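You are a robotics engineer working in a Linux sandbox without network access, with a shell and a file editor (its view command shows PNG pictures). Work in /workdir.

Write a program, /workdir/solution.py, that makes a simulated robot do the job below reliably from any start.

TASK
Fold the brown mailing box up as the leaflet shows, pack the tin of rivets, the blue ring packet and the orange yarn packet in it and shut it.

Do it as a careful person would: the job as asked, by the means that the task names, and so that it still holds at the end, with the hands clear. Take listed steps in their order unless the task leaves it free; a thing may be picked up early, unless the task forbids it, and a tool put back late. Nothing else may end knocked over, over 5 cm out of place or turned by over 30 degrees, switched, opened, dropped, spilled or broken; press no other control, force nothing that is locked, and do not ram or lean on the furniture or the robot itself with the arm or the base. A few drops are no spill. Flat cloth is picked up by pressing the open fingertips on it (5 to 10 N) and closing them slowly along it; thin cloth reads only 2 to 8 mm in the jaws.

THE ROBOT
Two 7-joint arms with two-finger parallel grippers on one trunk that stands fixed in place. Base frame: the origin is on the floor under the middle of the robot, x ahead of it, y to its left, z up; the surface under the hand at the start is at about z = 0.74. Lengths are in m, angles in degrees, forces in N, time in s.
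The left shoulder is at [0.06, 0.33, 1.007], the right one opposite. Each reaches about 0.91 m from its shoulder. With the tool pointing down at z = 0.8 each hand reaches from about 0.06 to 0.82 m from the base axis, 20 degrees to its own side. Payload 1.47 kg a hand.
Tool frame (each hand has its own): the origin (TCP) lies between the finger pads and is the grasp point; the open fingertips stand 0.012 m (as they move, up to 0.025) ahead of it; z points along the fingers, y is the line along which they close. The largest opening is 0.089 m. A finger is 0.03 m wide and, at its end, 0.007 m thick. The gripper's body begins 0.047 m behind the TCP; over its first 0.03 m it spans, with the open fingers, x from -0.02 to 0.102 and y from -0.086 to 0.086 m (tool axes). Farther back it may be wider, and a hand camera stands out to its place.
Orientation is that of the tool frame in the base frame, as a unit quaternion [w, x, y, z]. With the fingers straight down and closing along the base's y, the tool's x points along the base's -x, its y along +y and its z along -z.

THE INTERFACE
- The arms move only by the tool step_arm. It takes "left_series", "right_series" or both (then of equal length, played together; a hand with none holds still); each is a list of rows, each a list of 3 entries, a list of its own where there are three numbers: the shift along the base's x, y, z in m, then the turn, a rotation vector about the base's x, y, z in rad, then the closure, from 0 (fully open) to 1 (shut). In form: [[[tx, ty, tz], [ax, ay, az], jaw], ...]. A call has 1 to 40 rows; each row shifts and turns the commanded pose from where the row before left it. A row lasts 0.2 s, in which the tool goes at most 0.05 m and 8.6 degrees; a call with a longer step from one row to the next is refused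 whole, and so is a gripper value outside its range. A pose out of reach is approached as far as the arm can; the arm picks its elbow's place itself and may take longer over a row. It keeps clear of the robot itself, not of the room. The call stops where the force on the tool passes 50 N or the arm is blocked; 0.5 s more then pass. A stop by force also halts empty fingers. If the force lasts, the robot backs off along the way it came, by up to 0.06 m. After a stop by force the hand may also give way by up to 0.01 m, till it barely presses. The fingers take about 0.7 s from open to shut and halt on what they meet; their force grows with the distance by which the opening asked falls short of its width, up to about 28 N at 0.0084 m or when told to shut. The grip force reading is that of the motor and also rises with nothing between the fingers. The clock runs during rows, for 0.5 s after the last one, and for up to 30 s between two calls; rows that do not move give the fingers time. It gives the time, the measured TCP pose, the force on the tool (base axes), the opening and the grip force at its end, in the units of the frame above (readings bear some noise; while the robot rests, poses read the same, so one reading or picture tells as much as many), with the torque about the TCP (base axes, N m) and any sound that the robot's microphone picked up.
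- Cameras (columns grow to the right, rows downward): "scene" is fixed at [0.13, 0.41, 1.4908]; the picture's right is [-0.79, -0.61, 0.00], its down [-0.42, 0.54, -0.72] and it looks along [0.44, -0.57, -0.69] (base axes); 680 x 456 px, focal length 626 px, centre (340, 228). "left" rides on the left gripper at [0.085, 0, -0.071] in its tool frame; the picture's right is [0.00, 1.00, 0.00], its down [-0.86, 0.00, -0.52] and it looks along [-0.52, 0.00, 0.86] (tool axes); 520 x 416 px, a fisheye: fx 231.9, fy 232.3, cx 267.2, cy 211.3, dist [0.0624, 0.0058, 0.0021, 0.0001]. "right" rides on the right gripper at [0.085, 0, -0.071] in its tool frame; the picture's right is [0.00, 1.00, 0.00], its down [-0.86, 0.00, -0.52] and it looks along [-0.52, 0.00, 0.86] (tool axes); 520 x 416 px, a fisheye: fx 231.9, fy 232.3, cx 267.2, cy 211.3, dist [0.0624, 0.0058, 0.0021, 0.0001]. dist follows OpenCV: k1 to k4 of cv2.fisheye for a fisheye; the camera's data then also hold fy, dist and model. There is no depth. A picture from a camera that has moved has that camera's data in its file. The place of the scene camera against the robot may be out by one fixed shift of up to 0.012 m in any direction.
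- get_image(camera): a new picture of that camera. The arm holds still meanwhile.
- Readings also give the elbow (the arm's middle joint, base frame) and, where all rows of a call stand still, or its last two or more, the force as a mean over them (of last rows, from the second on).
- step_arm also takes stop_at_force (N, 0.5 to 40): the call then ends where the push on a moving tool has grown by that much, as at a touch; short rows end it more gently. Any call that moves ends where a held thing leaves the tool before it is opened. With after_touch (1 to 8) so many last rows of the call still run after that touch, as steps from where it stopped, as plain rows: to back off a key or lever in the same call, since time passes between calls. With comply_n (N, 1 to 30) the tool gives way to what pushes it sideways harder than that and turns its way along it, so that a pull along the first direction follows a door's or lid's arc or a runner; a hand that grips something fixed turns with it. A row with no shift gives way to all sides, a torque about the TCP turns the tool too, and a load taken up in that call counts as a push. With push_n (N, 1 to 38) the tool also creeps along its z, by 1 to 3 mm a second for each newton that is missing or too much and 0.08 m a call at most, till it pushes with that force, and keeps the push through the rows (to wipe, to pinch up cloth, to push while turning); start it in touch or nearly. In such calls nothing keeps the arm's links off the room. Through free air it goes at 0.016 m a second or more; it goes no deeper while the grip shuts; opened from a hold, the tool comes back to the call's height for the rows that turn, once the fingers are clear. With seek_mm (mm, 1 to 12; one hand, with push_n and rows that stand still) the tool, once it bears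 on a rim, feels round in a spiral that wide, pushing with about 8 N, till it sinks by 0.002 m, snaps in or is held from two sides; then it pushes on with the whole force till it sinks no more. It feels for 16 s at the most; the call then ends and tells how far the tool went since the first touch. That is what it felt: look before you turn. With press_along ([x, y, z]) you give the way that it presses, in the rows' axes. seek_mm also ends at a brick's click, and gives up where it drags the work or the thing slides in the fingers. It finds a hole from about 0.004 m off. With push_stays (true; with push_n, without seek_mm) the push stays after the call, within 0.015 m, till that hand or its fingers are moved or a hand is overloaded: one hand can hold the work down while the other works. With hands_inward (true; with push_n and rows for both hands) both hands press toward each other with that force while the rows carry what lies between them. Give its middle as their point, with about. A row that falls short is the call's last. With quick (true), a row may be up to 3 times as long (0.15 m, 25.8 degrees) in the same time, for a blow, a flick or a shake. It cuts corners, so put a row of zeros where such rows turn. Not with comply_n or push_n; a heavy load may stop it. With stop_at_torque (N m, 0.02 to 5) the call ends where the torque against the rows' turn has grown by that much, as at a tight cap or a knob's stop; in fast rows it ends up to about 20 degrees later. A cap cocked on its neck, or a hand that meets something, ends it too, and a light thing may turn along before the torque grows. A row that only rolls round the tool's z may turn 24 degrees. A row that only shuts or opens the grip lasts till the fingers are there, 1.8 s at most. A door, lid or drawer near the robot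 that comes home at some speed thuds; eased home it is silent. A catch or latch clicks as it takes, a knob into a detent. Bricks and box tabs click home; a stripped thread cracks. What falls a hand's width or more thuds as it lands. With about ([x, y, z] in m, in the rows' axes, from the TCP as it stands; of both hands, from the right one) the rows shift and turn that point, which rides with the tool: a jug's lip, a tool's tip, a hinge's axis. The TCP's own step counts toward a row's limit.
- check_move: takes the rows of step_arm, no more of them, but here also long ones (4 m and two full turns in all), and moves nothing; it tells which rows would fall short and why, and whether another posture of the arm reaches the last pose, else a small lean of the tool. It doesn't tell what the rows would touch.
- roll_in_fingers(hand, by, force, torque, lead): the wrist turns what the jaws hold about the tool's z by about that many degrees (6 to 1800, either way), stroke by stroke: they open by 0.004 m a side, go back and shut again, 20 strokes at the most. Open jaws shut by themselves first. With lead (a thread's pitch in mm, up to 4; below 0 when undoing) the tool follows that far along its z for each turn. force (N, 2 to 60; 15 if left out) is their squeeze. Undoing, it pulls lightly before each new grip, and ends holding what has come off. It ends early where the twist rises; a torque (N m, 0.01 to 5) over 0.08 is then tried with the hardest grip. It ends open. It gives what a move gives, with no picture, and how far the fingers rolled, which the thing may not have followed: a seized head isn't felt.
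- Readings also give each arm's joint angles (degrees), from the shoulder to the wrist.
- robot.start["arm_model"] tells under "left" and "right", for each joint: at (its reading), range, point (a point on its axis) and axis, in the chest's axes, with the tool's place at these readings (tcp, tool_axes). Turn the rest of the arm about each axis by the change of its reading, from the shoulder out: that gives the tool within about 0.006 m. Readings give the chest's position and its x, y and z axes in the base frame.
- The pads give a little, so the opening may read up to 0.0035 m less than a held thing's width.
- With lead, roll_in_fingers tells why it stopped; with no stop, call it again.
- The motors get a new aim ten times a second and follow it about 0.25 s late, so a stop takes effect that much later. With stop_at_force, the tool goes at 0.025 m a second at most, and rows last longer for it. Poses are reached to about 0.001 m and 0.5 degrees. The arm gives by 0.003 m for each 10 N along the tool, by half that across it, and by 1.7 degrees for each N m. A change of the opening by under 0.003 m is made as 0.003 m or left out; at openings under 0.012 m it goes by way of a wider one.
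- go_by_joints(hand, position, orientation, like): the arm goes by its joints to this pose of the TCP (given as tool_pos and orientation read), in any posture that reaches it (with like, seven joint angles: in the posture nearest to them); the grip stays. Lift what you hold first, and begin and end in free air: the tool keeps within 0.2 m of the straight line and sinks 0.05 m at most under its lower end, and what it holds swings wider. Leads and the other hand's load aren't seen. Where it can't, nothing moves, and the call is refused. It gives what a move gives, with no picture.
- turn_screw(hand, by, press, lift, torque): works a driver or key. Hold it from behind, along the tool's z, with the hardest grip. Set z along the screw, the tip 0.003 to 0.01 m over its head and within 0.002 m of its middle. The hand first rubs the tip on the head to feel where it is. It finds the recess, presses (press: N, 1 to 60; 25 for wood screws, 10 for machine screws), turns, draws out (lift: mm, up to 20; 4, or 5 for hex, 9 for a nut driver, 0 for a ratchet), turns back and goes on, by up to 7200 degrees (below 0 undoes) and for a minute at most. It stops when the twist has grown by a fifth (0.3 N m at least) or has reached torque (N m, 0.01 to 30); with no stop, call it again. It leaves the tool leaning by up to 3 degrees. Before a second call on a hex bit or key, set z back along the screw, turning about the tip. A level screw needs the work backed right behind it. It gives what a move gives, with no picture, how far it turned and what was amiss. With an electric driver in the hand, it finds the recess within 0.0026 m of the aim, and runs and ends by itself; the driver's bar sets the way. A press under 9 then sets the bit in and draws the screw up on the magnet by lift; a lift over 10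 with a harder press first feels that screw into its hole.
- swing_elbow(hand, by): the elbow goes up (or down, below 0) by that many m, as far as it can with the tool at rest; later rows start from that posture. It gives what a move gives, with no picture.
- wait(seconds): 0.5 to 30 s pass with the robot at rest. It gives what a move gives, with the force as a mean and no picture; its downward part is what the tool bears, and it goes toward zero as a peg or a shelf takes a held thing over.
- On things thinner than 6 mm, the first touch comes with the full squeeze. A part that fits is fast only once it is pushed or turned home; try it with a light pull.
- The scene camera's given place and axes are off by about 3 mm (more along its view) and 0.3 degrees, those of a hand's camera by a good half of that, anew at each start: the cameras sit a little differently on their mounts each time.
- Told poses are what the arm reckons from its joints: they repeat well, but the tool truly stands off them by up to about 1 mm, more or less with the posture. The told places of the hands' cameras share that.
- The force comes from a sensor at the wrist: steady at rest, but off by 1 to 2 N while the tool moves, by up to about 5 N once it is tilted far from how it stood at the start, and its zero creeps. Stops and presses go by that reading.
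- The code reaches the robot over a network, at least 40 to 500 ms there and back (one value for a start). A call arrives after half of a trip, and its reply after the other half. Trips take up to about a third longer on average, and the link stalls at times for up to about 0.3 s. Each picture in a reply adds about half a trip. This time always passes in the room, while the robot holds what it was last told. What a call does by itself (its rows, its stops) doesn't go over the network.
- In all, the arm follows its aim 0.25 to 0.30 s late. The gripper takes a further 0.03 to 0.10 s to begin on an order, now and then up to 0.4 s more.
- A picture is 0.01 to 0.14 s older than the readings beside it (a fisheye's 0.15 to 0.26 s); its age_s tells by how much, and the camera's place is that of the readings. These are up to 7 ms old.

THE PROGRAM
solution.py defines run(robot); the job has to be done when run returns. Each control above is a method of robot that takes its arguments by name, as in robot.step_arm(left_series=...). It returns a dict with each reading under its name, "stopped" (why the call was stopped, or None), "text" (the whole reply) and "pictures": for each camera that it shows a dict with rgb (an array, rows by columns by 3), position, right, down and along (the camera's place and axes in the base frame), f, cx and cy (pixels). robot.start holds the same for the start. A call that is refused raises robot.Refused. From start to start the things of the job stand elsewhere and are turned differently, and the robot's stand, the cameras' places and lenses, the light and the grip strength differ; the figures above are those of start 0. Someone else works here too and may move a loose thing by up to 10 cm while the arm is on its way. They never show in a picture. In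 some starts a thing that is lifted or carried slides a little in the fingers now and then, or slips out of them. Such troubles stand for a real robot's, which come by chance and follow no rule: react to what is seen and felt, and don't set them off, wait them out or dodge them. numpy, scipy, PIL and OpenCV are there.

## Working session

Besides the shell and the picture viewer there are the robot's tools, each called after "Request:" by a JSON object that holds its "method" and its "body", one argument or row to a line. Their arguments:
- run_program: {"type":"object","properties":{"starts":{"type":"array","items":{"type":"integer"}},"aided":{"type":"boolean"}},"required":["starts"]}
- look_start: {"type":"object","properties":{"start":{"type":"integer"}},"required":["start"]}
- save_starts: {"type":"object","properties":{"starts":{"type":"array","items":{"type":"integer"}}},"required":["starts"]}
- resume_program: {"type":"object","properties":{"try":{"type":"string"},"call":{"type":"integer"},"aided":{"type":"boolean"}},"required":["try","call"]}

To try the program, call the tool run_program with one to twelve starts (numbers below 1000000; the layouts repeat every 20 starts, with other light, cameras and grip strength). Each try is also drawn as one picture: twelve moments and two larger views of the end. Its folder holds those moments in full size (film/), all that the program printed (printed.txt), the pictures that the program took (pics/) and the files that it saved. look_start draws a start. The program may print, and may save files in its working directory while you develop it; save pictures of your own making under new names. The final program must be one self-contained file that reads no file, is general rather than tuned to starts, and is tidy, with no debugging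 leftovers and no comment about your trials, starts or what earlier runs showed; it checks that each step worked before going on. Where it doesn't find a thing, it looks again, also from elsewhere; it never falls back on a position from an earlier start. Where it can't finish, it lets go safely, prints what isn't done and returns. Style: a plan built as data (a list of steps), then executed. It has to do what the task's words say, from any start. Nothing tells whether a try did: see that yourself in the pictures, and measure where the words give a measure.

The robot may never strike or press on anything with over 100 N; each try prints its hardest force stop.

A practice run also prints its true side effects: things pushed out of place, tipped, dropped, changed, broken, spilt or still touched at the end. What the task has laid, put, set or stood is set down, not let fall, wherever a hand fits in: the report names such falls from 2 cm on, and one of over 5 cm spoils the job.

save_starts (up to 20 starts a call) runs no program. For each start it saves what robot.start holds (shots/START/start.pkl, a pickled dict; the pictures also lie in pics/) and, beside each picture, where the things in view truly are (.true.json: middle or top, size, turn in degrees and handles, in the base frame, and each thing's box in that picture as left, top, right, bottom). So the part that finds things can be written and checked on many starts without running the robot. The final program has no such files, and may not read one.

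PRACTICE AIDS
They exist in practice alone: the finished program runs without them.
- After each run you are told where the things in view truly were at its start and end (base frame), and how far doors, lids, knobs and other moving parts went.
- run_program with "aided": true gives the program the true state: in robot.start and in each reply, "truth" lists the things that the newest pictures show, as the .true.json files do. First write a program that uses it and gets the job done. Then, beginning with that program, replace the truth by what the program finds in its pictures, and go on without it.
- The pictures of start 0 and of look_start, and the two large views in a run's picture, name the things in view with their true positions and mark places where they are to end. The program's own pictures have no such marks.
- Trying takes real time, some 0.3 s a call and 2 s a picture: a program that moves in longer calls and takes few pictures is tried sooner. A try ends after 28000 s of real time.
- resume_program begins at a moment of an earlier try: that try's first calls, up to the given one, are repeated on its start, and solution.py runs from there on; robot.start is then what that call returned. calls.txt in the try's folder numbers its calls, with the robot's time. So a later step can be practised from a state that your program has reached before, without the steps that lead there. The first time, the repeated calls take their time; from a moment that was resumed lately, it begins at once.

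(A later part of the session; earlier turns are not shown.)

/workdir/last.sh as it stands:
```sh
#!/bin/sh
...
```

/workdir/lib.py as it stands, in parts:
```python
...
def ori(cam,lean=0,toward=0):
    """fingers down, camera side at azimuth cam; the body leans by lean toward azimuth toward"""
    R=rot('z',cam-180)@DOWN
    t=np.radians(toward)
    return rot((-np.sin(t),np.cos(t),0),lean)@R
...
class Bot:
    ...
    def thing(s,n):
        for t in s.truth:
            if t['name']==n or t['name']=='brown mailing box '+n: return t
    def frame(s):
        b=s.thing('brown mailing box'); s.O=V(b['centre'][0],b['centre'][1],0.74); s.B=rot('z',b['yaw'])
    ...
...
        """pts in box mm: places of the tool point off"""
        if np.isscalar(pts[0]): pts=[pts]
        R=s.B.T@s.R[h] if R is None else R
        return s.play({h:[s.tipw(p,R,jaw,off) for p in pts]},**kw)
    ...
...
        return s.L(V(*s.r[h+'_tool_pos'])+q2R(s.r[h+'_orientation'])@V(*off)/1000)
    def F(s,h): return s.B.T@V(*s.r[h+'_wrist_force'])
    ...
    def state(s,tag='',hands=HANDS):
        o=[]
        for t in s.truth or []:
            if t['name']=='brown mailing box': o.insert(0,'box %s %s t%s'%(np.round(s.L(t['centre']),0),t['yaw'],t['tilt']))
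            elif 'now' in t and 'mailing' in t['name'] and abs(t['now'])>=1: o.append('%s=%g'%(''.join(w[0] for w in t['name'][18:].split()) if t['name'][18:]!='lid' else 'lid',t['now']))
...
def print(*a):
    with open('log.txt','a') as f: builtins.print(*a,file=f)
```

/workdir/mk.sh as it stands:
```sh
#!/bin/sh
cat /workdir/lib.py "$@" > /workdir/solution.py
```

```bash
cd /workdir; ./last.sh
```

```text
jump right [ 29. -30.  -0. 154.  -0.  56. 119.] 0.0000 [26.3, -29.9, 2.5, 153.7, 1.4, 56.1, 117.7] []
jump left [  16.   26.   14.   99.   35.   56. -172.] 0.0000 [15.8, 25.6, 13.8, 99.3, 35.3, 55.9, -172.3] []
hold       t12 l[ -2.2 -27.2   5.6] F[ 7.5 -7.  28.4] r[170.2  30.1 150.7] F[-0.2 -0.3 -0.4] box [-3.  3.  1.] -180.0 t0
pad 11
[125.6   1.2][0.1 4. ]
[119.7   0.9][6.4 6.3]
  0.0 [119.7   0.9][6.4 6.3] N6.4 T-6.3 edge z 0.0 box [0. 0. 1.] 0.0
  0.1 [119.    1.3][4.6 0.6] N4.6 T-0.6 edge z 0.1 box [-2.  1.  1.] 0.1
  1.8 [118.6   2.6][ 5.6 -1. ] N5.6 T1.2 edge z 1.4 box [-2.  1.  1.] 0.1
  4.1 [117.6   4.1][ 6.4 -1.5] N6.3 T2.0 edge z 3.2 box [-3.  1.  1.] 0.1
  5.7 [115.8   5.6][ 8.4 -1.3] N8.2 T2.1 edge z 4.5 box [-4.  1.  1.] 0.1
  8.1 [114.6   7.5][ 8.6 -1.7] N8.3 T2.9 edge z 6.3 box [-5.  1.  1.] 0.1
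  11.2 [113.1   9.2][ 9.3 -2. ] N8.7 T3.8 edge z 8.7 box [-6.  1.  1.] 0.1
  13.5 [111.6  11.3][ 9.7 -2.2] N8.9 T4.4 edge z 10.5 box [-7.  1.  1.] 0.1
  15.3 [110.2  13. ][11. -2.] N10.1 T4.8 edge z 11.9 box [-8.  1.  1.] 0.1
  20.0 [109.   16.2][11.5 -0.8] N10.5 T4.7 edge z 15.4 box [-8.  1.  1.] 0.1
  23.5 [107.9  18.6][11.1 -0.3] N10.1 T4.7 edge z 17.9 box [-8.  1.  1.] 0.1
  26.9 [106.   21.1][11.9  0.7] N10.9 T4.8 edge z 20.4 box [-8.  1.  1.] 0.1
  30.8 [104.4  23.7][12.   1.5] N11.1 T4.9 edge z 23.0 box [-8.  1.  1.] 0.1
  37.5 [101.7  28. ][10.8  2.5] N10.1 T4.6 edge z 27.4 box [-8.  1.  1.] 0.1
  43.0 [98.7 31.2][11.4  4.3] N11.3 T4.6 edge z 30.7 box [-8.  1.  1.] 0.1
  49.8 [94.9 35. ][9.9 4.8] N10.1 T4.5 edge z 34.4 box [-8.  1.  1.] 0.1
  56.7 [90.6 38.3][10.1  7.2] N11.6 T4.5 edge z 37.6 box [-8.  1.  1.] 0.1
release    t34 l[ -7.4 -29.3   5.3] F[-3.9  0.4 21.9] r[79.3  1.3 46.2] F[-0.5  0.1 -0.5] box [-8.  1.  1.] -179.0 t0 rs=24.9
```

```bash
cd /workdir
cat > e1.py <<'E'
def tipz(g): return float(np.interp(g,[0,22,44,58,88.8],[24.3,24.8,23.3,21,12.3]))
def run(robot):
    b=Bot(robot); b.frame(); b.state('start')
    R=ori(90,0,0); off=(0,-6,24.3)
    if (R[:,1][0]>0)!=True: off=(0,-off[1],off[2])
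    Y=40
    S=lambda:'%.1f %s%s'%(b.thing('right side')['now'],np.round(b.tip('right',off)[[0,2]],1),np.round(b.F('right')[[0,2]],1))
    b.go('right',[(130,0,60),(130,Y,60)],R,1,off=off,still=3); print(S())
    b.go('right',(130,Y,8),R,off=off); print(S())
    for x,z in ((121,14),(110,24),(100,30),(90,32)):
        b.go('right',(x,Y,z),R,off=off,step=0.004); print(x,S())
    for x,z in ((78,32),(66,32),(56,30),(48,26),(42,20),(38,14),(36,8)):
        b.go('right',(x,Y,z),step=0.006,still=1,off=off); print('over',S())
        b.go('right',[(x+10,Y,max(z,28)),(120,Y,30)],step=0.008,still=3,off=off); print('   back',S())
        b.go('right',(x+10,Y,max(z,28)),step=0.008,off=off)
    b.go('right',(120,Y,30),step=0.008,still=3,off=off)
    for k in range(2):
        b.r=robot.wait(seconds=25); b.truth=b.r['truth']; b.state('waited')
E
./mk.sh e1.py
```

```text
(no output)
```

Request:
{"method": "resume_program", "body": {
  "try": "015_start14",
  "call": 24,
  "aided": true
}}

```text
start 14: the program ran to its end; ended at 146 s after 30 calls; force stops 0; side effects: spares box is still touched; picture: runs/016_start14/film.png
truly, at the start (base frame, m): brown mailing box middle [0.496, -0.154, 0.741], turned -180.0 degrees; tin of rivets middle [0.502, 0.196, 0.754], turned -89.0 degrees; brown mailing box inside top [0.496, -0.156, 0.743], turned -180.0 degrees; blue ring packet middle [0.582, 0.197, 0.754], turned -89.0 degrees; orange yarn packet middle [0.66, 0.198, 0.754], turned -89.0 degrees; brown mailing box right side middle [0.397, -0.155, 0.741], turned to -0.0 degrees (shut 90.0, open 0.0); brown mailing box right back ear middle [0.398, -0.253, 0.741], turned to 0.0 degrees (shut 90.0, open 0.0); brown mailing box back wall middle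 [0.497, -0.253, 0.741], turned to -0.0 degrees (shut 90.0, open 0.0); brown mailing box right front ear middle [0.396, -0.053, 0.741], turned to -0.0 degrees (shut 90.0, open 0.0); brown mailing box front wall middle [0.496, -0.055, 0.741], turned to -0.0 degrees (shut 90.0, open 0.0); brown mailing box wall top middle [0.495, -0.029, 0.741], turned to -0.0 degrees (shut 90.0, open 0.0); brown mailing box left side middle [0.595, -0.153, 0.741], turned to -0.0 degrees (shut 90.0, open 0.0); brown mailing box right lid wing middle [0.408, -0.351, 0.741], turned to 0.0 degrees (shut 90.0, open 0.0); brown mailing box inner wall middle [0.495, -0.003, 0.741], turned to 0.0 degrees (shut 90.0, open 0.0); brown mailing box left back ear middle [0.596, -0.252, 0.741], turned to 0.0 degrees (shut 90.0, open 0.0); brown mailing box lid middle [0.497, -0.347, 0.741], turned to 0.0 degrees (shut 90.0, open 0.0)
truly, at the end (base frame, m): brown mailing box middle [0.509, -0.157, 0.741], turned -177.0 degrees; tin of rivets middle [0.502, 0.196, 0.754], turned -89.0 degrees; brown mailing box inside top [0.509, -0.159, 0.743], turned -177.0 degrees; blue ring packet middle [0.582, 0.197, 0.754], turned -89.0 degrees; orange yarn packet middle [0.66, 0.198, 0.754], turned -89.0 degrees; brown mailing box front wall middle [0.504, -0.058, 0.742], turned to 0.1 degrees (shut 90.0, open 0.0); brown mailing box right side middle [0.429, -0.161, 0.764], turned to 81.6 degrees (shut 90.0, open 0.0); brown mailing box right back ear middle [0.419, -0.256, 0.762], turned to -34.7 degrees (shut 90.0, open 0.0); brown mailing box wall top middle [0.503, -0.032, 0.742], turned to -0.0 degrees (shut 90.0, open 0.0); brown mailing box left side middle [0.608, -0.153, 0.742], turned to 0.1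 degrees (shut 90.0, open 0.0); brown mailing box inner wall middle [0.502, -0.007, 0.742], turned to -0.0 degrees (shut 90.0, open 0.0); brown mailing box right front ear middle [0.409, -0.065, 0.761], turned to -34.3 degrees (shut 90.0, open 0.0); brown mailing box left front ear middle [0.603, -0.051, 0.742], turned to 0.0 degrees (shut 90.0, open 0.0); brown mailing box back wall middle [0.513, -0.257, 0.741], turned to 0.1 degrees (shut 90.0, open 0.0); brown mailing box right lid wing middle [0.428, -0.357, 0.742], turned to 0.0 degrees (shut 90.0, open 0.0); brown mailing box left back ear middle [0.612, -0.251, 0.742], turned to 0.1 degrees (shut 90.0, open 0.0)
truly, parts that move: brown mailing box right side turns from 90 (shut) to 0 (open) degrees: -0 at the start, -0 to 159.6 on the way, 81.6 at the end; brown mailing box right back ear turns from 90 (shut) to 0 (open) degrees: 0 at the start, -70.5 to 0.1 on the way, -34.7 at the end; brown mailing box back wall turns from 90 (shut) to 0 (open) degrees: -0 at the start, -0 to 0.2 on the way, 0.1 at the end; brown mailing box right front ear turns from 90 (shut) to 0 (open) degrees: -0 at the start, -70.4 to -0 on the way, -34.3 at the end; brown mailing box front wall turns from 90 (shut) to 0 (open) degrees: -0 at the start, -0 to 0.1 on the way, 0.1 at the end; brown mailing box wall top turns from 90 (shut) to 0 (open) degrees: -0 at the start, -0 to -0 on the way, -0 at the end; brown mailing box left side turns from 90 (shut) to 0 (open) degrees: -0 at the start, -0 to 0.1 on the way, 0.1 at the end; brown mailing box right lid wing turns from 90 (shut) to 0 (open) degrees: 0 at the start, 0 to 0 on the way, 0 at the end
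```

```bash
cd /workdir; ./last.sh
```

```text
start      t34 l[ -0.1 -30.3   5.4] F[-3.9  0.5 21.9] r[87.5 -1.3 46.1] F[-0.5  0.1 -0.5] box [0. 0. 1.] -179.0 t0 rs=24.9
24.9 [130.2  59.7][-0.8 -0.7]
24.9 [130.5   7.8][-0.1 -0.2]
121 25.8 [123.2  13.7][2.6 0.3]
110 43.7 [115.  25.][9.5 5.4]
100 61.5 [103.7  33.2][ 9.6 10.4]
90 78.9 [90.6 37.6][ 5.4 12.4]
over 97.2 [76.3 38.4][ 1.7 10.3]
   back 48.1 [120.3  30.2][-0.6  0. ]
over 109.1 [64.1 36.6][1.1 8.5]
   back 54.2 [120.3  30.6][-0.5 -0.3]
over 124.1 [56.2 31.8][1.9 3.3]
   back 56.7 [120.4  30.3][-0.6 -0.2]
over 135.8 [50.5 26.2][5.3 2.4]
   back 59.1 [120.  31.][-0.7 -0.2]
over 142.5 [47.8 20.5][11.5  6.3]
   back 76.4 [120.5  30. ][-0.8  0. ]
over 148.0 [43.3 18.6][14.6 16. ]
   back 72.8 [120.3  29.8][-0.7 -0.1]
over 159.6 [38.  13.9][11.  17.7]
   back 81.7 [120.2  30. ][-0.6 -0.1]
waited     t120 l[ -0.2 -31.4   5.2] F[-3.3 -0.9 22.7] r[126.7  40.   30.1] F[-0.6  0.1 -0.1] box [-2. -1.  1.] -178.0 t0 rbe=-34.7 rfe=-34.3 rs=81.6
waited     t146 l[  0.3 -31.2   5.2] F[-3.  -0.9 23. ] r[126.7  40.   30.1] F[-0.7  0.   0. ] box [-2. -1.  1.] -177.0 t0 rbe=-34.7 rfe=-34.3 rs=81.6
```

```bash
cd /workdir
cat > e1.py <<'E'
def run(robot):
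    b=Bot(robot); b.frame()
    R=ori(90,0,0); off=(0,-6,24.3)
    if (R[:,1][0]>0)!=True: off=(0,-off[1],off[2])
    Y=40
    def S():
        a=b.thing('right side')['now']; F=b.F('right'); t=np.radians(a)
        return '%.1f ear %.1f %s%s T%.2f'%(a,b.thing('right back ear')['now'],np.round(b.tip('right',off)[[0,2]],1),np.round(F[[0,2]],1),F[0]*np.sin(t)-F[2]*np.cos(t))
    def wait(t): b.r=robot.wait(seconds=t); b.truth=b.r['truth']
    b.go('right',[(130,0,60),(130,Y,60)],R,1,off=off,still=3)
    b.go('right',[(130,Y,8),(121,Y,14),(110,Y,26),(100,Y,34)],R,off=off,step=0.006); print(S())
    def back():
        b.go('right',[(80,Y,38),(100,Y,36),(120,Y,30)],step=0.008,still=1,off=off); print('   back',S())
        b.go('right',(100,Y,36),step=0.008,off=off)
    b.go('right',(76,Y,39),step=0.006,still=2,off=off); print('over',S()); back()
    b.go('right',(76,Y,39),step=0.006,still=2,off=off); print('over',S()); wait(25); print('held',S()); back()
    for k in range(3):
        b.go('right',(76,Y,39),step=0.01,off=off); back()
    b.go('right',[(76,Y,39),(58,Y,35)],step=0.006,still=2,off=off); print('over',S()); wait(25); print('held',S())
    for x,z in ((68,38),(76,39),(84,39),(92,38),(100,36),(110,32)):
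        b.go('right',(x,Y,z),step=0.006,still=2,off=off); print('  down',S())
    wait(25); print('rest',S())
    for x,z in ((100,36),(92,38),(84,39),(76,39),(68,38)):
        b.go('right',(x,Y,z),step=0.006,still=2,off=off); print('  up',S())
    back()
E
./mk.sh e1.py
```

```text
(no output)
```

Request:
{"method": "resume_program", "body": {
  "try": "015_start14",
  "call": 24,
  "aided": true
}}

```text
start 14: the program ran to its end; ended at 164 s after 34 calls; force stops 0; side effects: spares box is still touched; picture: runs/017_start14/film.png
truly, at the start (base frame, m): brown mailing box middle [0.496, -0.154, 0.741], turned -180.0 degrees; tin of rivets middle [0.502, 0.196, 0.754], turned -89.0 degrees; brown mailing box inside top [0.496, -0.156, 0.743], turned -180.0 degrees; blue ring packet middle [0.582, 0.197, 0.754], turned -89.0 degrees; orange yarn packet middle [0.66, 0.198, 0.754], turned -89.0 degrees; brown mailing box right side middle [0.397, -0.155, 0.741], turned to -0.0 degrees (shut 90.0, open 0.0); brown mailing box right back ear middle [0.398, -0.253, 0.741], turned to 0.0 degrees (shut 90.0, open 0.0); brown mailing box back wall middle [0.497, -0.253, 0.741], turned to -0.0 degrees (shut 90.0, open 0.0); brown mailing box right front ear middle [0.396, -0.053, 0.741], turned to -0.0 degrees (shut 90.0, open 0.0); brown mailing box front wall middle [0.496, -0.055, 0.741], turned to -0.0 degrees (shut 90.0, open 0.0); brown mailing box wall top middle [0.495, -0.029, 0.741], turned to -0.0 degrees (shut 90.0, open 0.0); brown mailing box left side middle [0.595, -0.153, 0.741], turned to -0.0 degrees (shut 90.0, open 0.0); brown mailing box right lid wing middle [0.408, -0.351, 0.741], turned to 0.0 degrees (shut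 90.0, open 0.0); brown mailing box inner wall middle [0.495, -0.003, 0.741], turned to 0.0 degrees (shut 90.0, open 0.0); brown mailing box left back ear middle [0.596, -0.252, 0.741], turned to 0.0 degrees (shut 90.0, open 0.0); brown mailing box lid middle [0.497, -0.347, 0.741], turned to 0.0 degrees (shut 90.0, open 0.0)
truly, at the end (base frame, m): brown mailing box middle [0.507, -0.158, 0.741], turned -179.0 degrees; brown mailing box inside top [0.507, -0.16, 0.743], turned -179.0 degrees; brown mailing box right side middle [0.422, -0.16, 0.763], turned to 68.5 degrees (shut 90.0, open 0.0); brown mailing box front wall middle [0.505, -0.059, 0.742], turned to 0.1 degrees (shut 90.0, open 0.0); brown mailing box right back ear middle [0.424, -0.258, 0.762], turned to 0.1 degrees (shut 90.0, open 0.0); brown mailing box wall top middle [0.504, -0.033, 0.742], turned to -0.0 degrees (shut 90.0, open 0.0); brown mailing box right front ear middle [0.42, -0.058, 0.762], turned to 0.0 degrees (shut 90.0, open 0.0); brown mailing box left side middle [0.606, -0.156, 0.742], turned to 0.1 degrees (shut 90.0, open 0.0); brown mailing box inner wall middle [0.504, -0.007, 0.742], turned to -0.0 degrees (shut 90.0, open 0.0); brown mailing box left front ear middle [0.604, -0.054, 0.742], turned to 0.0 degrees (shut 90.0, open 0.0); brown mailing box back wall middle [0.509, -0.257, 0.742], turned to 0.1 degrees (shut 90.0, open 0.0); brown mailing box right lid wing middle [0.422, -0.356, 0.742], turned to 0.0 degrees (shut 90.0, open 0.0); brown mailing box left back ear middle [0.608, -0.254, 0.742], turned to 0.1 degrees (shut 90.0, open 0.0); brown mailing box lid middle [0.511, -0.351, 0.742], turned to -0.1 degrees (shut 90.0, open 0.0); brown mailing box left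 lid wing middle [0.6, -0.352, 0.742], turned to 0.0 degrees (shut 90.0, open 0.0); brown mailing box lid flap middle [0.513, -0.44, 0.742], turned to 0.0 degrees (shut 90.0, open 0.0)
truly, parts that move: brown mailing box right side turns from 90 (shut) to 0 (open) degrees: -0 at the start, -0 to 117.9 on the way, 68.5 at the end; brown mailing box right back ear turns from 90 (shut) to 0 (open) degrees: 0 at the start, 0 to 0.1 on the way, 0.1 at the end; brown mailing box back wall turns from 90 (shut) to 0 (open) degrees: -0 at the start, -0 to 0.1 on the way, 0.1 at the end; brown mailing box right front ear turns from 90 (shut) to 0 (open) degrees: -0 at the start, -0 to -0 on the way, 0 at the end; brown mailing box front wall turns from 90 (shut) to 0 (open) degrees: -0 at the start, -0 to 0.1 on the way, 0.1 at the end; brown mailing box wall top turns from 90 (shut) to 0 (open) degrees: -0 at the start, -0 to -0 on the way, -0 at the end; brown mailing box left side turns from 90 (shut) to 0 (open) degrees: -0 at the start, -0 to 0.1 on the way, 0.1 at the end; brown mailing box right lid wing turns from 90 (shut) to 0 (open) degrees: 0 at the start, 0 to 0 on the way, 0 at the end
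```

```bash
cd /workdir; ./last.sh
```

```text
65.5 ear 0.1 [103.   33.9][5.4 2.2] T4.02
over 97.3 ear 0.1 [79.  37.4][ 3.3 -1.7] T3.06
   back 49.1 ear 0.1 [120.1  30.2][-0.4 -0.4] T-0.04
over 91.2 ear 0.1 [74.2 45. ][ 2.3 12.6] T2.60
held 91.2 ear 0.1 [73.9 45. ][ 1.8 12.2] T2.08
   back 46.9 ear 0.1 [120.8  30.1][-0.5  0. ] T-0.37
   back 47.5 ear 0.1 [120.9  29.9][-0.8 -0.2] T-0.45
   back 47.0 ear 0.1 [120.6  28.9][-0.3 -0.3] T-0.01
   back 48.3 ear 0.1 [120.2  29.4][-0.5 -0.1] T-0.31
over 117.3 ear 0.1 [59.9 34.3][2.7 1.6] T3.13
held 117.9 ear 0.1 [59.6 34.2][2.4 1.3] T2.73
  down 103.5 ear 0.1 [68.7 37.8][1.3 0.6] T1.41
  down 92.2 ear 0.1 [76.9 38.6][1.1 0.1] T1.10
  down 81.3 ear 0.1 [84.8 39.2][1.1 1.5] T0.85
  down 70.6 ear 0.1 [92.6 37.2][-0.3 -0.2] T-0.21
  down 69.2 ear 0.1 [100.1  36. ][-0.8  0. ] T-0.75
  down 69.2 ear 0.1 [110.5  31.6][-0.5 -0.4] T-0.32
rest 69.2 ear 0.1 [110.4  31.6][-0.5 -0.2] T-0.39
  up 69.2 ear 0.1 [100.5  35.4][ 0.  -0.4] T0.14
  up 69.9 ear 0.1 [93.1 37.3][ 0.8 -0.4] T0.89
  up 81.6 ear 0.1 [84.8 39.2][0.9 1.5] T0.67
  up 92.4 ear 0.1 [76.8 38.6][1.4 1.8] T1.47
  up 102.7 ear 0.1 [69.4 38. ][1.6 0.4] T1.63
   back 67.7 ear 0.1 [120.7  29.3][-0.2 -0.4] T-0.03
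```

```bash
cd /workdir; ls; cat lib.py; cat mk.sh last.sh; cat e1.py
```

```text
e1.py
geo.py
last.sh
lib.py
mk.sh
pics
runs
shots
solution.py
start0
tools_m.py
v
import numpy as np, time, pickle
from scipy.spatial.transform import Rotation as Rot
HANDS=('left','right')
def q2R(q): return Rot.from_quat([q[1],q[2],q[3],q[0]]).as_matrix()
def R2q(R):
    q=Rot.from_matrix(R).as_quat(); return [float(q[3]),float(q[0]),float(q[1]),float(q[2])]
def rot(ax,deg):
    ax={'x':(1,0,0),'y':(0,1,0),'z':(0,0,1)}.get(ax,ax) if isinstance(ax,str) else ax
    ax=np.array(ax,float); return Rot.from_rotvec(ax/np.linalg.norm(ax)*np.radians(deg)).as_matrix()
def V(*a): return np.array(a,float)
DOWN=np.diag([-1.,1,-1])
def ori(cam,lean=0,toward=0):
    """fingers down, camera side at azimuth cam; the body leans by lean toward azimuth toward"""
    R=rot('z',cam-180)@DOWN
    t=np.radians(toward)
    return rot((-np.sin(t),np.cos(t),0),lean)@R
def extra(r):
    return [l[:300] for l in r['text'].split('\n') if not l.startswith(('time','left_','right_','chest','stops so far','left joints allow','right joints allow')) and 'changed by as much' not in l]
class Kin:
    def __init__(s,m,chest=(0,0,1.007)):
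        s.q0=np.array(m['at']); s.lim=np.array(m['range']); s.pt=np.array(m['point'])+chest
        s.ax=np.array(m['axis']); s.ax/=np.linalg.norm(s.ax,axis=1)[:,None]
        s.tcp=np.array(m['tcp'])+chest; s.Rt=Rot.from_matrix(np.array(m['tool_axes']).T).as_matrix()
    def fk(s,q):
        Rs=Rot.from_rotvec(s.ax*np.radians(q-s.q0)[:,None]).as_matrix()
        R=np.eye(3); t=np.zeros(3); P=np.zeros((7,3)); A=np.zeros((7,3))
        for i in range(7):
            P[i]=R@s.pt[i]+t; A[i]=R@s.ax[i]
            R=R@Rs[i]; t=P[i]-R@s.pt[i]
        return R@s.tcp+t,R@s.Rt,P,A
    def ik(s,p,R,q,it=60):
        q=np.array(q,float)
        for _ in range(it):
            p1,R1,P,A=s.fk(q)
            e=np.r_[p-p1,0.3*Rot.from_matrix(R@R1.T).as_rotvec()]
            if np.linalg.norm(e)<2e-4: break
            J=np.vstack([np.cross(A,p1-P).T,0.3*A.T])
            d=np.degrees(J.T@np.linalg.solve(J@J.T+1e-4*np.eye(6),e))
            q=np.clip(q+d*min(1,15/np.abs(d).max()),s.lim[:,0],s.lim[:,1])
        return q,np.linalg.norm(e)
    def natural(s,p,R,h):
        sg=1 if h=='right' else -1
        w=p-R[:,2]*0.25; az=np.degrees(np.arctan2(w[1]-s.pt[0][1],w[0]-s.pt[0][0]))*sg
        best=None
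        for j7 in (-120,0,120):
            q,e=s.ik(p,R,[az,10,0,90,0,80,j7])
            c=e*1e5*(e>5e-4)+abs(q[2])+abs(q[4])*0.5+3*max(0,abs(q[6])-150)
            if best is None or c<best[0]: best=(c,q,e)
        return best[1],best[2]
class Bot:
    def __init__(s,robot):
        s.robot=robot; s.r=robot.start; s.P={}; s.R={}; s.J={}; s.pics=[]
        s.truth=robot.start.get('truth')
        for h in HANDS:
            s.sync(h); g=s.r[h+'_finger_gap']; s.J[h]=0. if g>0.085 else (1. if g<0.004 else 1-g/0.0888)
        try: am=robot.start['arm_model']
        except KeyError: am=pickle.load(open('/workdir/shots/0/start.pkl','rb'))['arm_model']
        s.K={h:Kin(am[h]) for h in HANDS}
        s.O=V(0,0,0); s.B=np.eye(3)
    def sync(s,h):
        s.P[h]=V(*s.r[h+'_tool_pos']); s.R[h]=q2R(s.r[h+'_orientation'])
    def thing(s,n):
        for t in s.truth:
            if t['name']==n or t['name']=='brown mailing box '+n: return t
    def frame(s):
        b=s.thing('brown mailing box'); s.O=V(b['centre'][0],b['centre'][1],0.74); s.B=rot('z',b['yaw'])
    def W(s,p): return s.O+s.B@V(*p)/1000
    def L(s,p): return s.B.T@(V(*p)-s.O)*1000
    def rows(s,ways,step=0.045,ang=8):
        """ways: hand -> list of (pos,R,jaw), equal length"""
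        out={h:[] for h in ways}; n=len(next(iter(ways.values())))
        cur={h:(s.P[h],s.R[h],s.J[h]) for h in ways}
        for i in range(n):
            k=1; D={}
            for h in ways:
                p,R,j=ways[h][i]; d=p-cur[h][0]; rv=Rot.from_matrix(R@cur[h][1].T).as_rotvec(); D[h]=(d,rv)
                k=max(k,int(np.ceil(np.linalg.norm(d)/step)),int(np.ceil(np.degrees(np.linalg.norm(rv))/ang)))
            for h in ways:
                j=ways[h][i][2]; j=cur[h][2] if j is None else j
                out[h]+=[[[float(x) for x in D[h][0]/k],[float(x) for x in D[h][1]/k],float(j)]]*k
                cur[h]=(ways[h][i][0],ways[h][i][1],j)
        return out,cur
    def play(s,ways,step=0.045,ang=8,still=0,**kw):
        out,cur=s.rows(ways,step,ang)
        for h in out: out[h]+=[[[0,0,0],[0,0,0],float(cur[h][2])]]*still
        n=len(next(iter(out.values())))
        for a in range(0,n,40):
            s.r=s.robot.step_arm(**{h+'_series':out[h][a:a+40] for h in out},**kw)
            if s.r['stopped']: break
        s.truth=s.r.get('truth') or s.truth
        for h in ways:
            s.P[h],s.R[h],s.J[h]=cur[h]
            if s.r['stopped'] or 'push_n' in kw or 'comply_n' in kw or h+' hand out of reach' in s.r['text']: s.sync(h)
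        if s.r['stopped'] and 'stop_at_force' not in kw: print('STOPPED',s.r['stopped'])
        x=extra(s.r)
        if x: print('   NOTE',x)
        return s.r
    def tipw(s,p,R,jaw,off):
        Rw=s.B@R
        return (s.W(p)-Rw@V(*off)/1000,Rw,jaw)
    def go(s,h,pts,R=None,jaw=None,off=(0,0,24.3),**kw):
        """pts in box mm: places of the tool point off"""
        if np.isscalar(pts[0]): pts=[pts]
        R=s.B.T@s.R[h] if R is None else R
        return s.play({h:[s.tipw(p,R,jaw,off) for p in pts]},**kw)
    def jump(s,h,p,R,off=(0,0,24.3)):
        pw,Rw,_=s.tipw(p,R,0,off); q,e=s.K[h].natural(pw,Rw,h)
        s.r=s.robot.go_by_joints(hand=h,position=[float(x) for x in pw],orientation=R2q(Rw),like=[float(x) for x in q])
        s.P[h],s.R[h]=pw,Rw; s.truth=s.r.get('truth') or s.truth
        print('jump',h,np.round(q),'%.4f'%e,s.r[h+'_joint angles'],extra(s.r))
    def tip(s,h,off=(0,0,24.3)):
        return s.L(V(*s.r[h+'_tool_pos'])+q2R(s.r[h+'_orientation'])@V(*off)/1000)
    def F(s,h): return s.B.T@V(*s.r[h+'_wrist_force'])
    def pic(s,c):
        r=s.robot.get_image(camera=c); s.pics.append(r['pictures'][c]); s.truth=r.get('truth') or s.truth
        pickle.dump(s.pics,open('pics.pkl','wb'))
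        return r['pictures'][c]
    def state(s,tag='',hands=HANDS):
        o=[]
        for t in s.truth or []:
            if t['name']=='brown mailing box': o.insert(0,'box %s %s t%s'%(np.round(s.L(t['centre']),0),t['yaw'],t['tilt']))
            elif 'now' in t and 'mailing' in t['name'] and abs(t['now'])>=1: o.append('%s=%g'%(''.join(w[0] for w in t['name'][18:].split()) if t['name'][18:]!='lid' else 'lid',t['now']))
        print('%-10s'%tag,'t%.0f'%s.r['time'],' '.join('%s%s F%s'%(h[0],np.round(s.tip(h),1),np.round(s.F(h),1)) for h in hands),' '.join(o[:1]+sorted(o[1:])))
np.set_printoptions(suppress=True,linewidth=200)
import builtins
def print(*a):
    with open('log.txt','a') as f: builtins.print(*a,file=f)
#!/bin/sh
cat /workdir/lib.py "$@" > /workdir/solution.py
#!/bin/sh
cat $(ls -d /workdir/runs/*|sort -V|tail -1)/log.txt | cut -c1-260
def run(robot):
    b=Bot(robot); b.frame()
    R=ori(90,0,0); off=(0,-6,24.3)
    if (R[:,1][0]>0)!=True: off=(0,-off[1],off[2])
    Y=40
    def S():
        a=b.thing('right side')['now']; F=b.F('right'); t=np.radians(a)
        return '%.1f ear %.1f %s%s T%.2f'%(a,b.thing('right back ear')['now'],np.round(b.tip('right',off)[[0,2]],1),np.round(F[[0,2]],1),F[0]*np.sin(t)-F[2]*np.cos(t))
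    def wait(t): b.r=robot.wait(seconds=t); b.truth=b.r['truth']
    b.go('right',[(130,0,60),(130,Y,60)],R,1,off=off,still=3)
    b.go('right',[(130,Y,8),(121,Y,14),(110,Y,26),(100,Y,34)],R,off=off,step=0.006); print(S())
    def back():
        b.go('right',[(80,Y,38),(100,Y,36),(120,Y,30)],step=0.008,still=1,off=off); print('   back',S())
        b.go('right',(100,Y,36),step=0.008,off=off)
    b.go('right',(76,Y,39),step=0.006,still=2,off=off); print('over',S()); back()
    b.go('right',(76,Y,39),step=0.006,still=2,off=off); print('over',S()); wait(25); print('held',S()); back()
    for k in range(3):
        b.go('right',(76,Y,39),step=0.01,off=off); back()
    b.go('right',[(76,Y,39),(58,Y,35)],step=0.006,still=2,off=off); print('over',S()); wait(25); print('held',S())
    for x,z in ((68,38),(76,39),(84,39),(92,38),(100,36),(110,32)):
        b.go('right',(x,Y,z),step=0.006,still=2,off=off); print('  down',S())
    wait(25); print('rest',S())
    for x,z in ((100,36),(92,38),(84,39),(76,39),(68,38)):
        b.go('right',(x,Y,z),step=0.006,still=2,off=off); print('  up',S())
    back()
```

```bash
cd /workdir; cat geo.py tools_m.py; ls runs v shots/14 shots/14/pics
```

```text
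import numpy as np, cv2
def project(cam, P):
    P=np.asarray(P,float); d=P-np.asarray(cam['position'])
    x=d@np.asarray(cam['right']); y=d@np.asarray(cam['down']); z=d@np.asarray(cam['along'])
    if cam.get('model')=='fisheye':
        r=np.hypot(x,y); th=np.arctan2(r,z); k=cam['dist']; t2=th*th
        s=th*(1+t2*(k[0]+t2*(k[1]+t2*(k[2]+t2*k[3]))))/np.maximum(r,1e-9)
        return np.stack([cam['cx']+cam['f']*x*s,cam['cy']+cam['fy']*y*s],-1)
    z=np.where(z>1e-3,z,1e-3)
    return np.stack([cam['cx']+cam['f']*x/z,cam['cy']+cam['f']*y/z],-1)
def warp(cam,o,ex,ey,xr,yr,res):
    xs=np.arange(xr[0],xr[1],res); ys=np.arange(yr[0],yr[1],res)
    P=np.asarray(o)+xs[None,:,None]*np.asarray(ex)+ys[:,None,None]*np.asarray(ey)
    uv=project(cam,P).astype(np.float32)
    return cv2.remap(cam['rgb'],uv[...,0],uv[...,1],cv2.INTER_CUBIC)
import pickle, numpy as np, cv2
from PIL import Image
def load(i): return pickle.load(open(f'shots/{i}/start.pkl','rb'))
def montage(ims, cols, scale=1.0):
    ims=[cv2.resize(i,None,fx=scale,fy=scale,interpolation=cv2.INTER_AREA if scale<1 else cv2.INTER_CUBIC) for i in ims]
    h=max(i.shape[0] for i in ims); w=max(i.shape[1] for i in ims)
    rows=(len(ims)+cols-1)//cols
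    M=np.zeros((rows*h,cols*w,3),np.uint8)
    for k,i in enumerate(ims):
        M[(k//cols)*h:(k//cols)*h+i.shape[0],(k%cols)*w:(k%cols)*w+i.shape[1]]=i
    return M
import glob,re
def lastrun(): return sorted(glob.glob('/workdir/runs/*'),key=lambda s:int(re.findall(r'/(\d+)_',s)[-1]))[-1]
def pics(r=None): return pickle.load(open((r or lastrun())+'/pics.pkl','rb'))
runs:
002_start9
003_start14
004_start14
005_start14
006_start14
007_start14
008_start14
009_start14
010_start14
011_start14
012_start14
013_start14
014_start14
015_start14
016_start14
017_start14

shots/14:
pics
start.pkl

shots/14/pics:
000_left.json
000_left.png
000_left.true.json
000_right.json
000_right.png
000_right.true.json
000_scene.json
000_scene.png
000_scene.true.json

v:
a.png
b.png
leaf.png
s0.png
scenes.png
```

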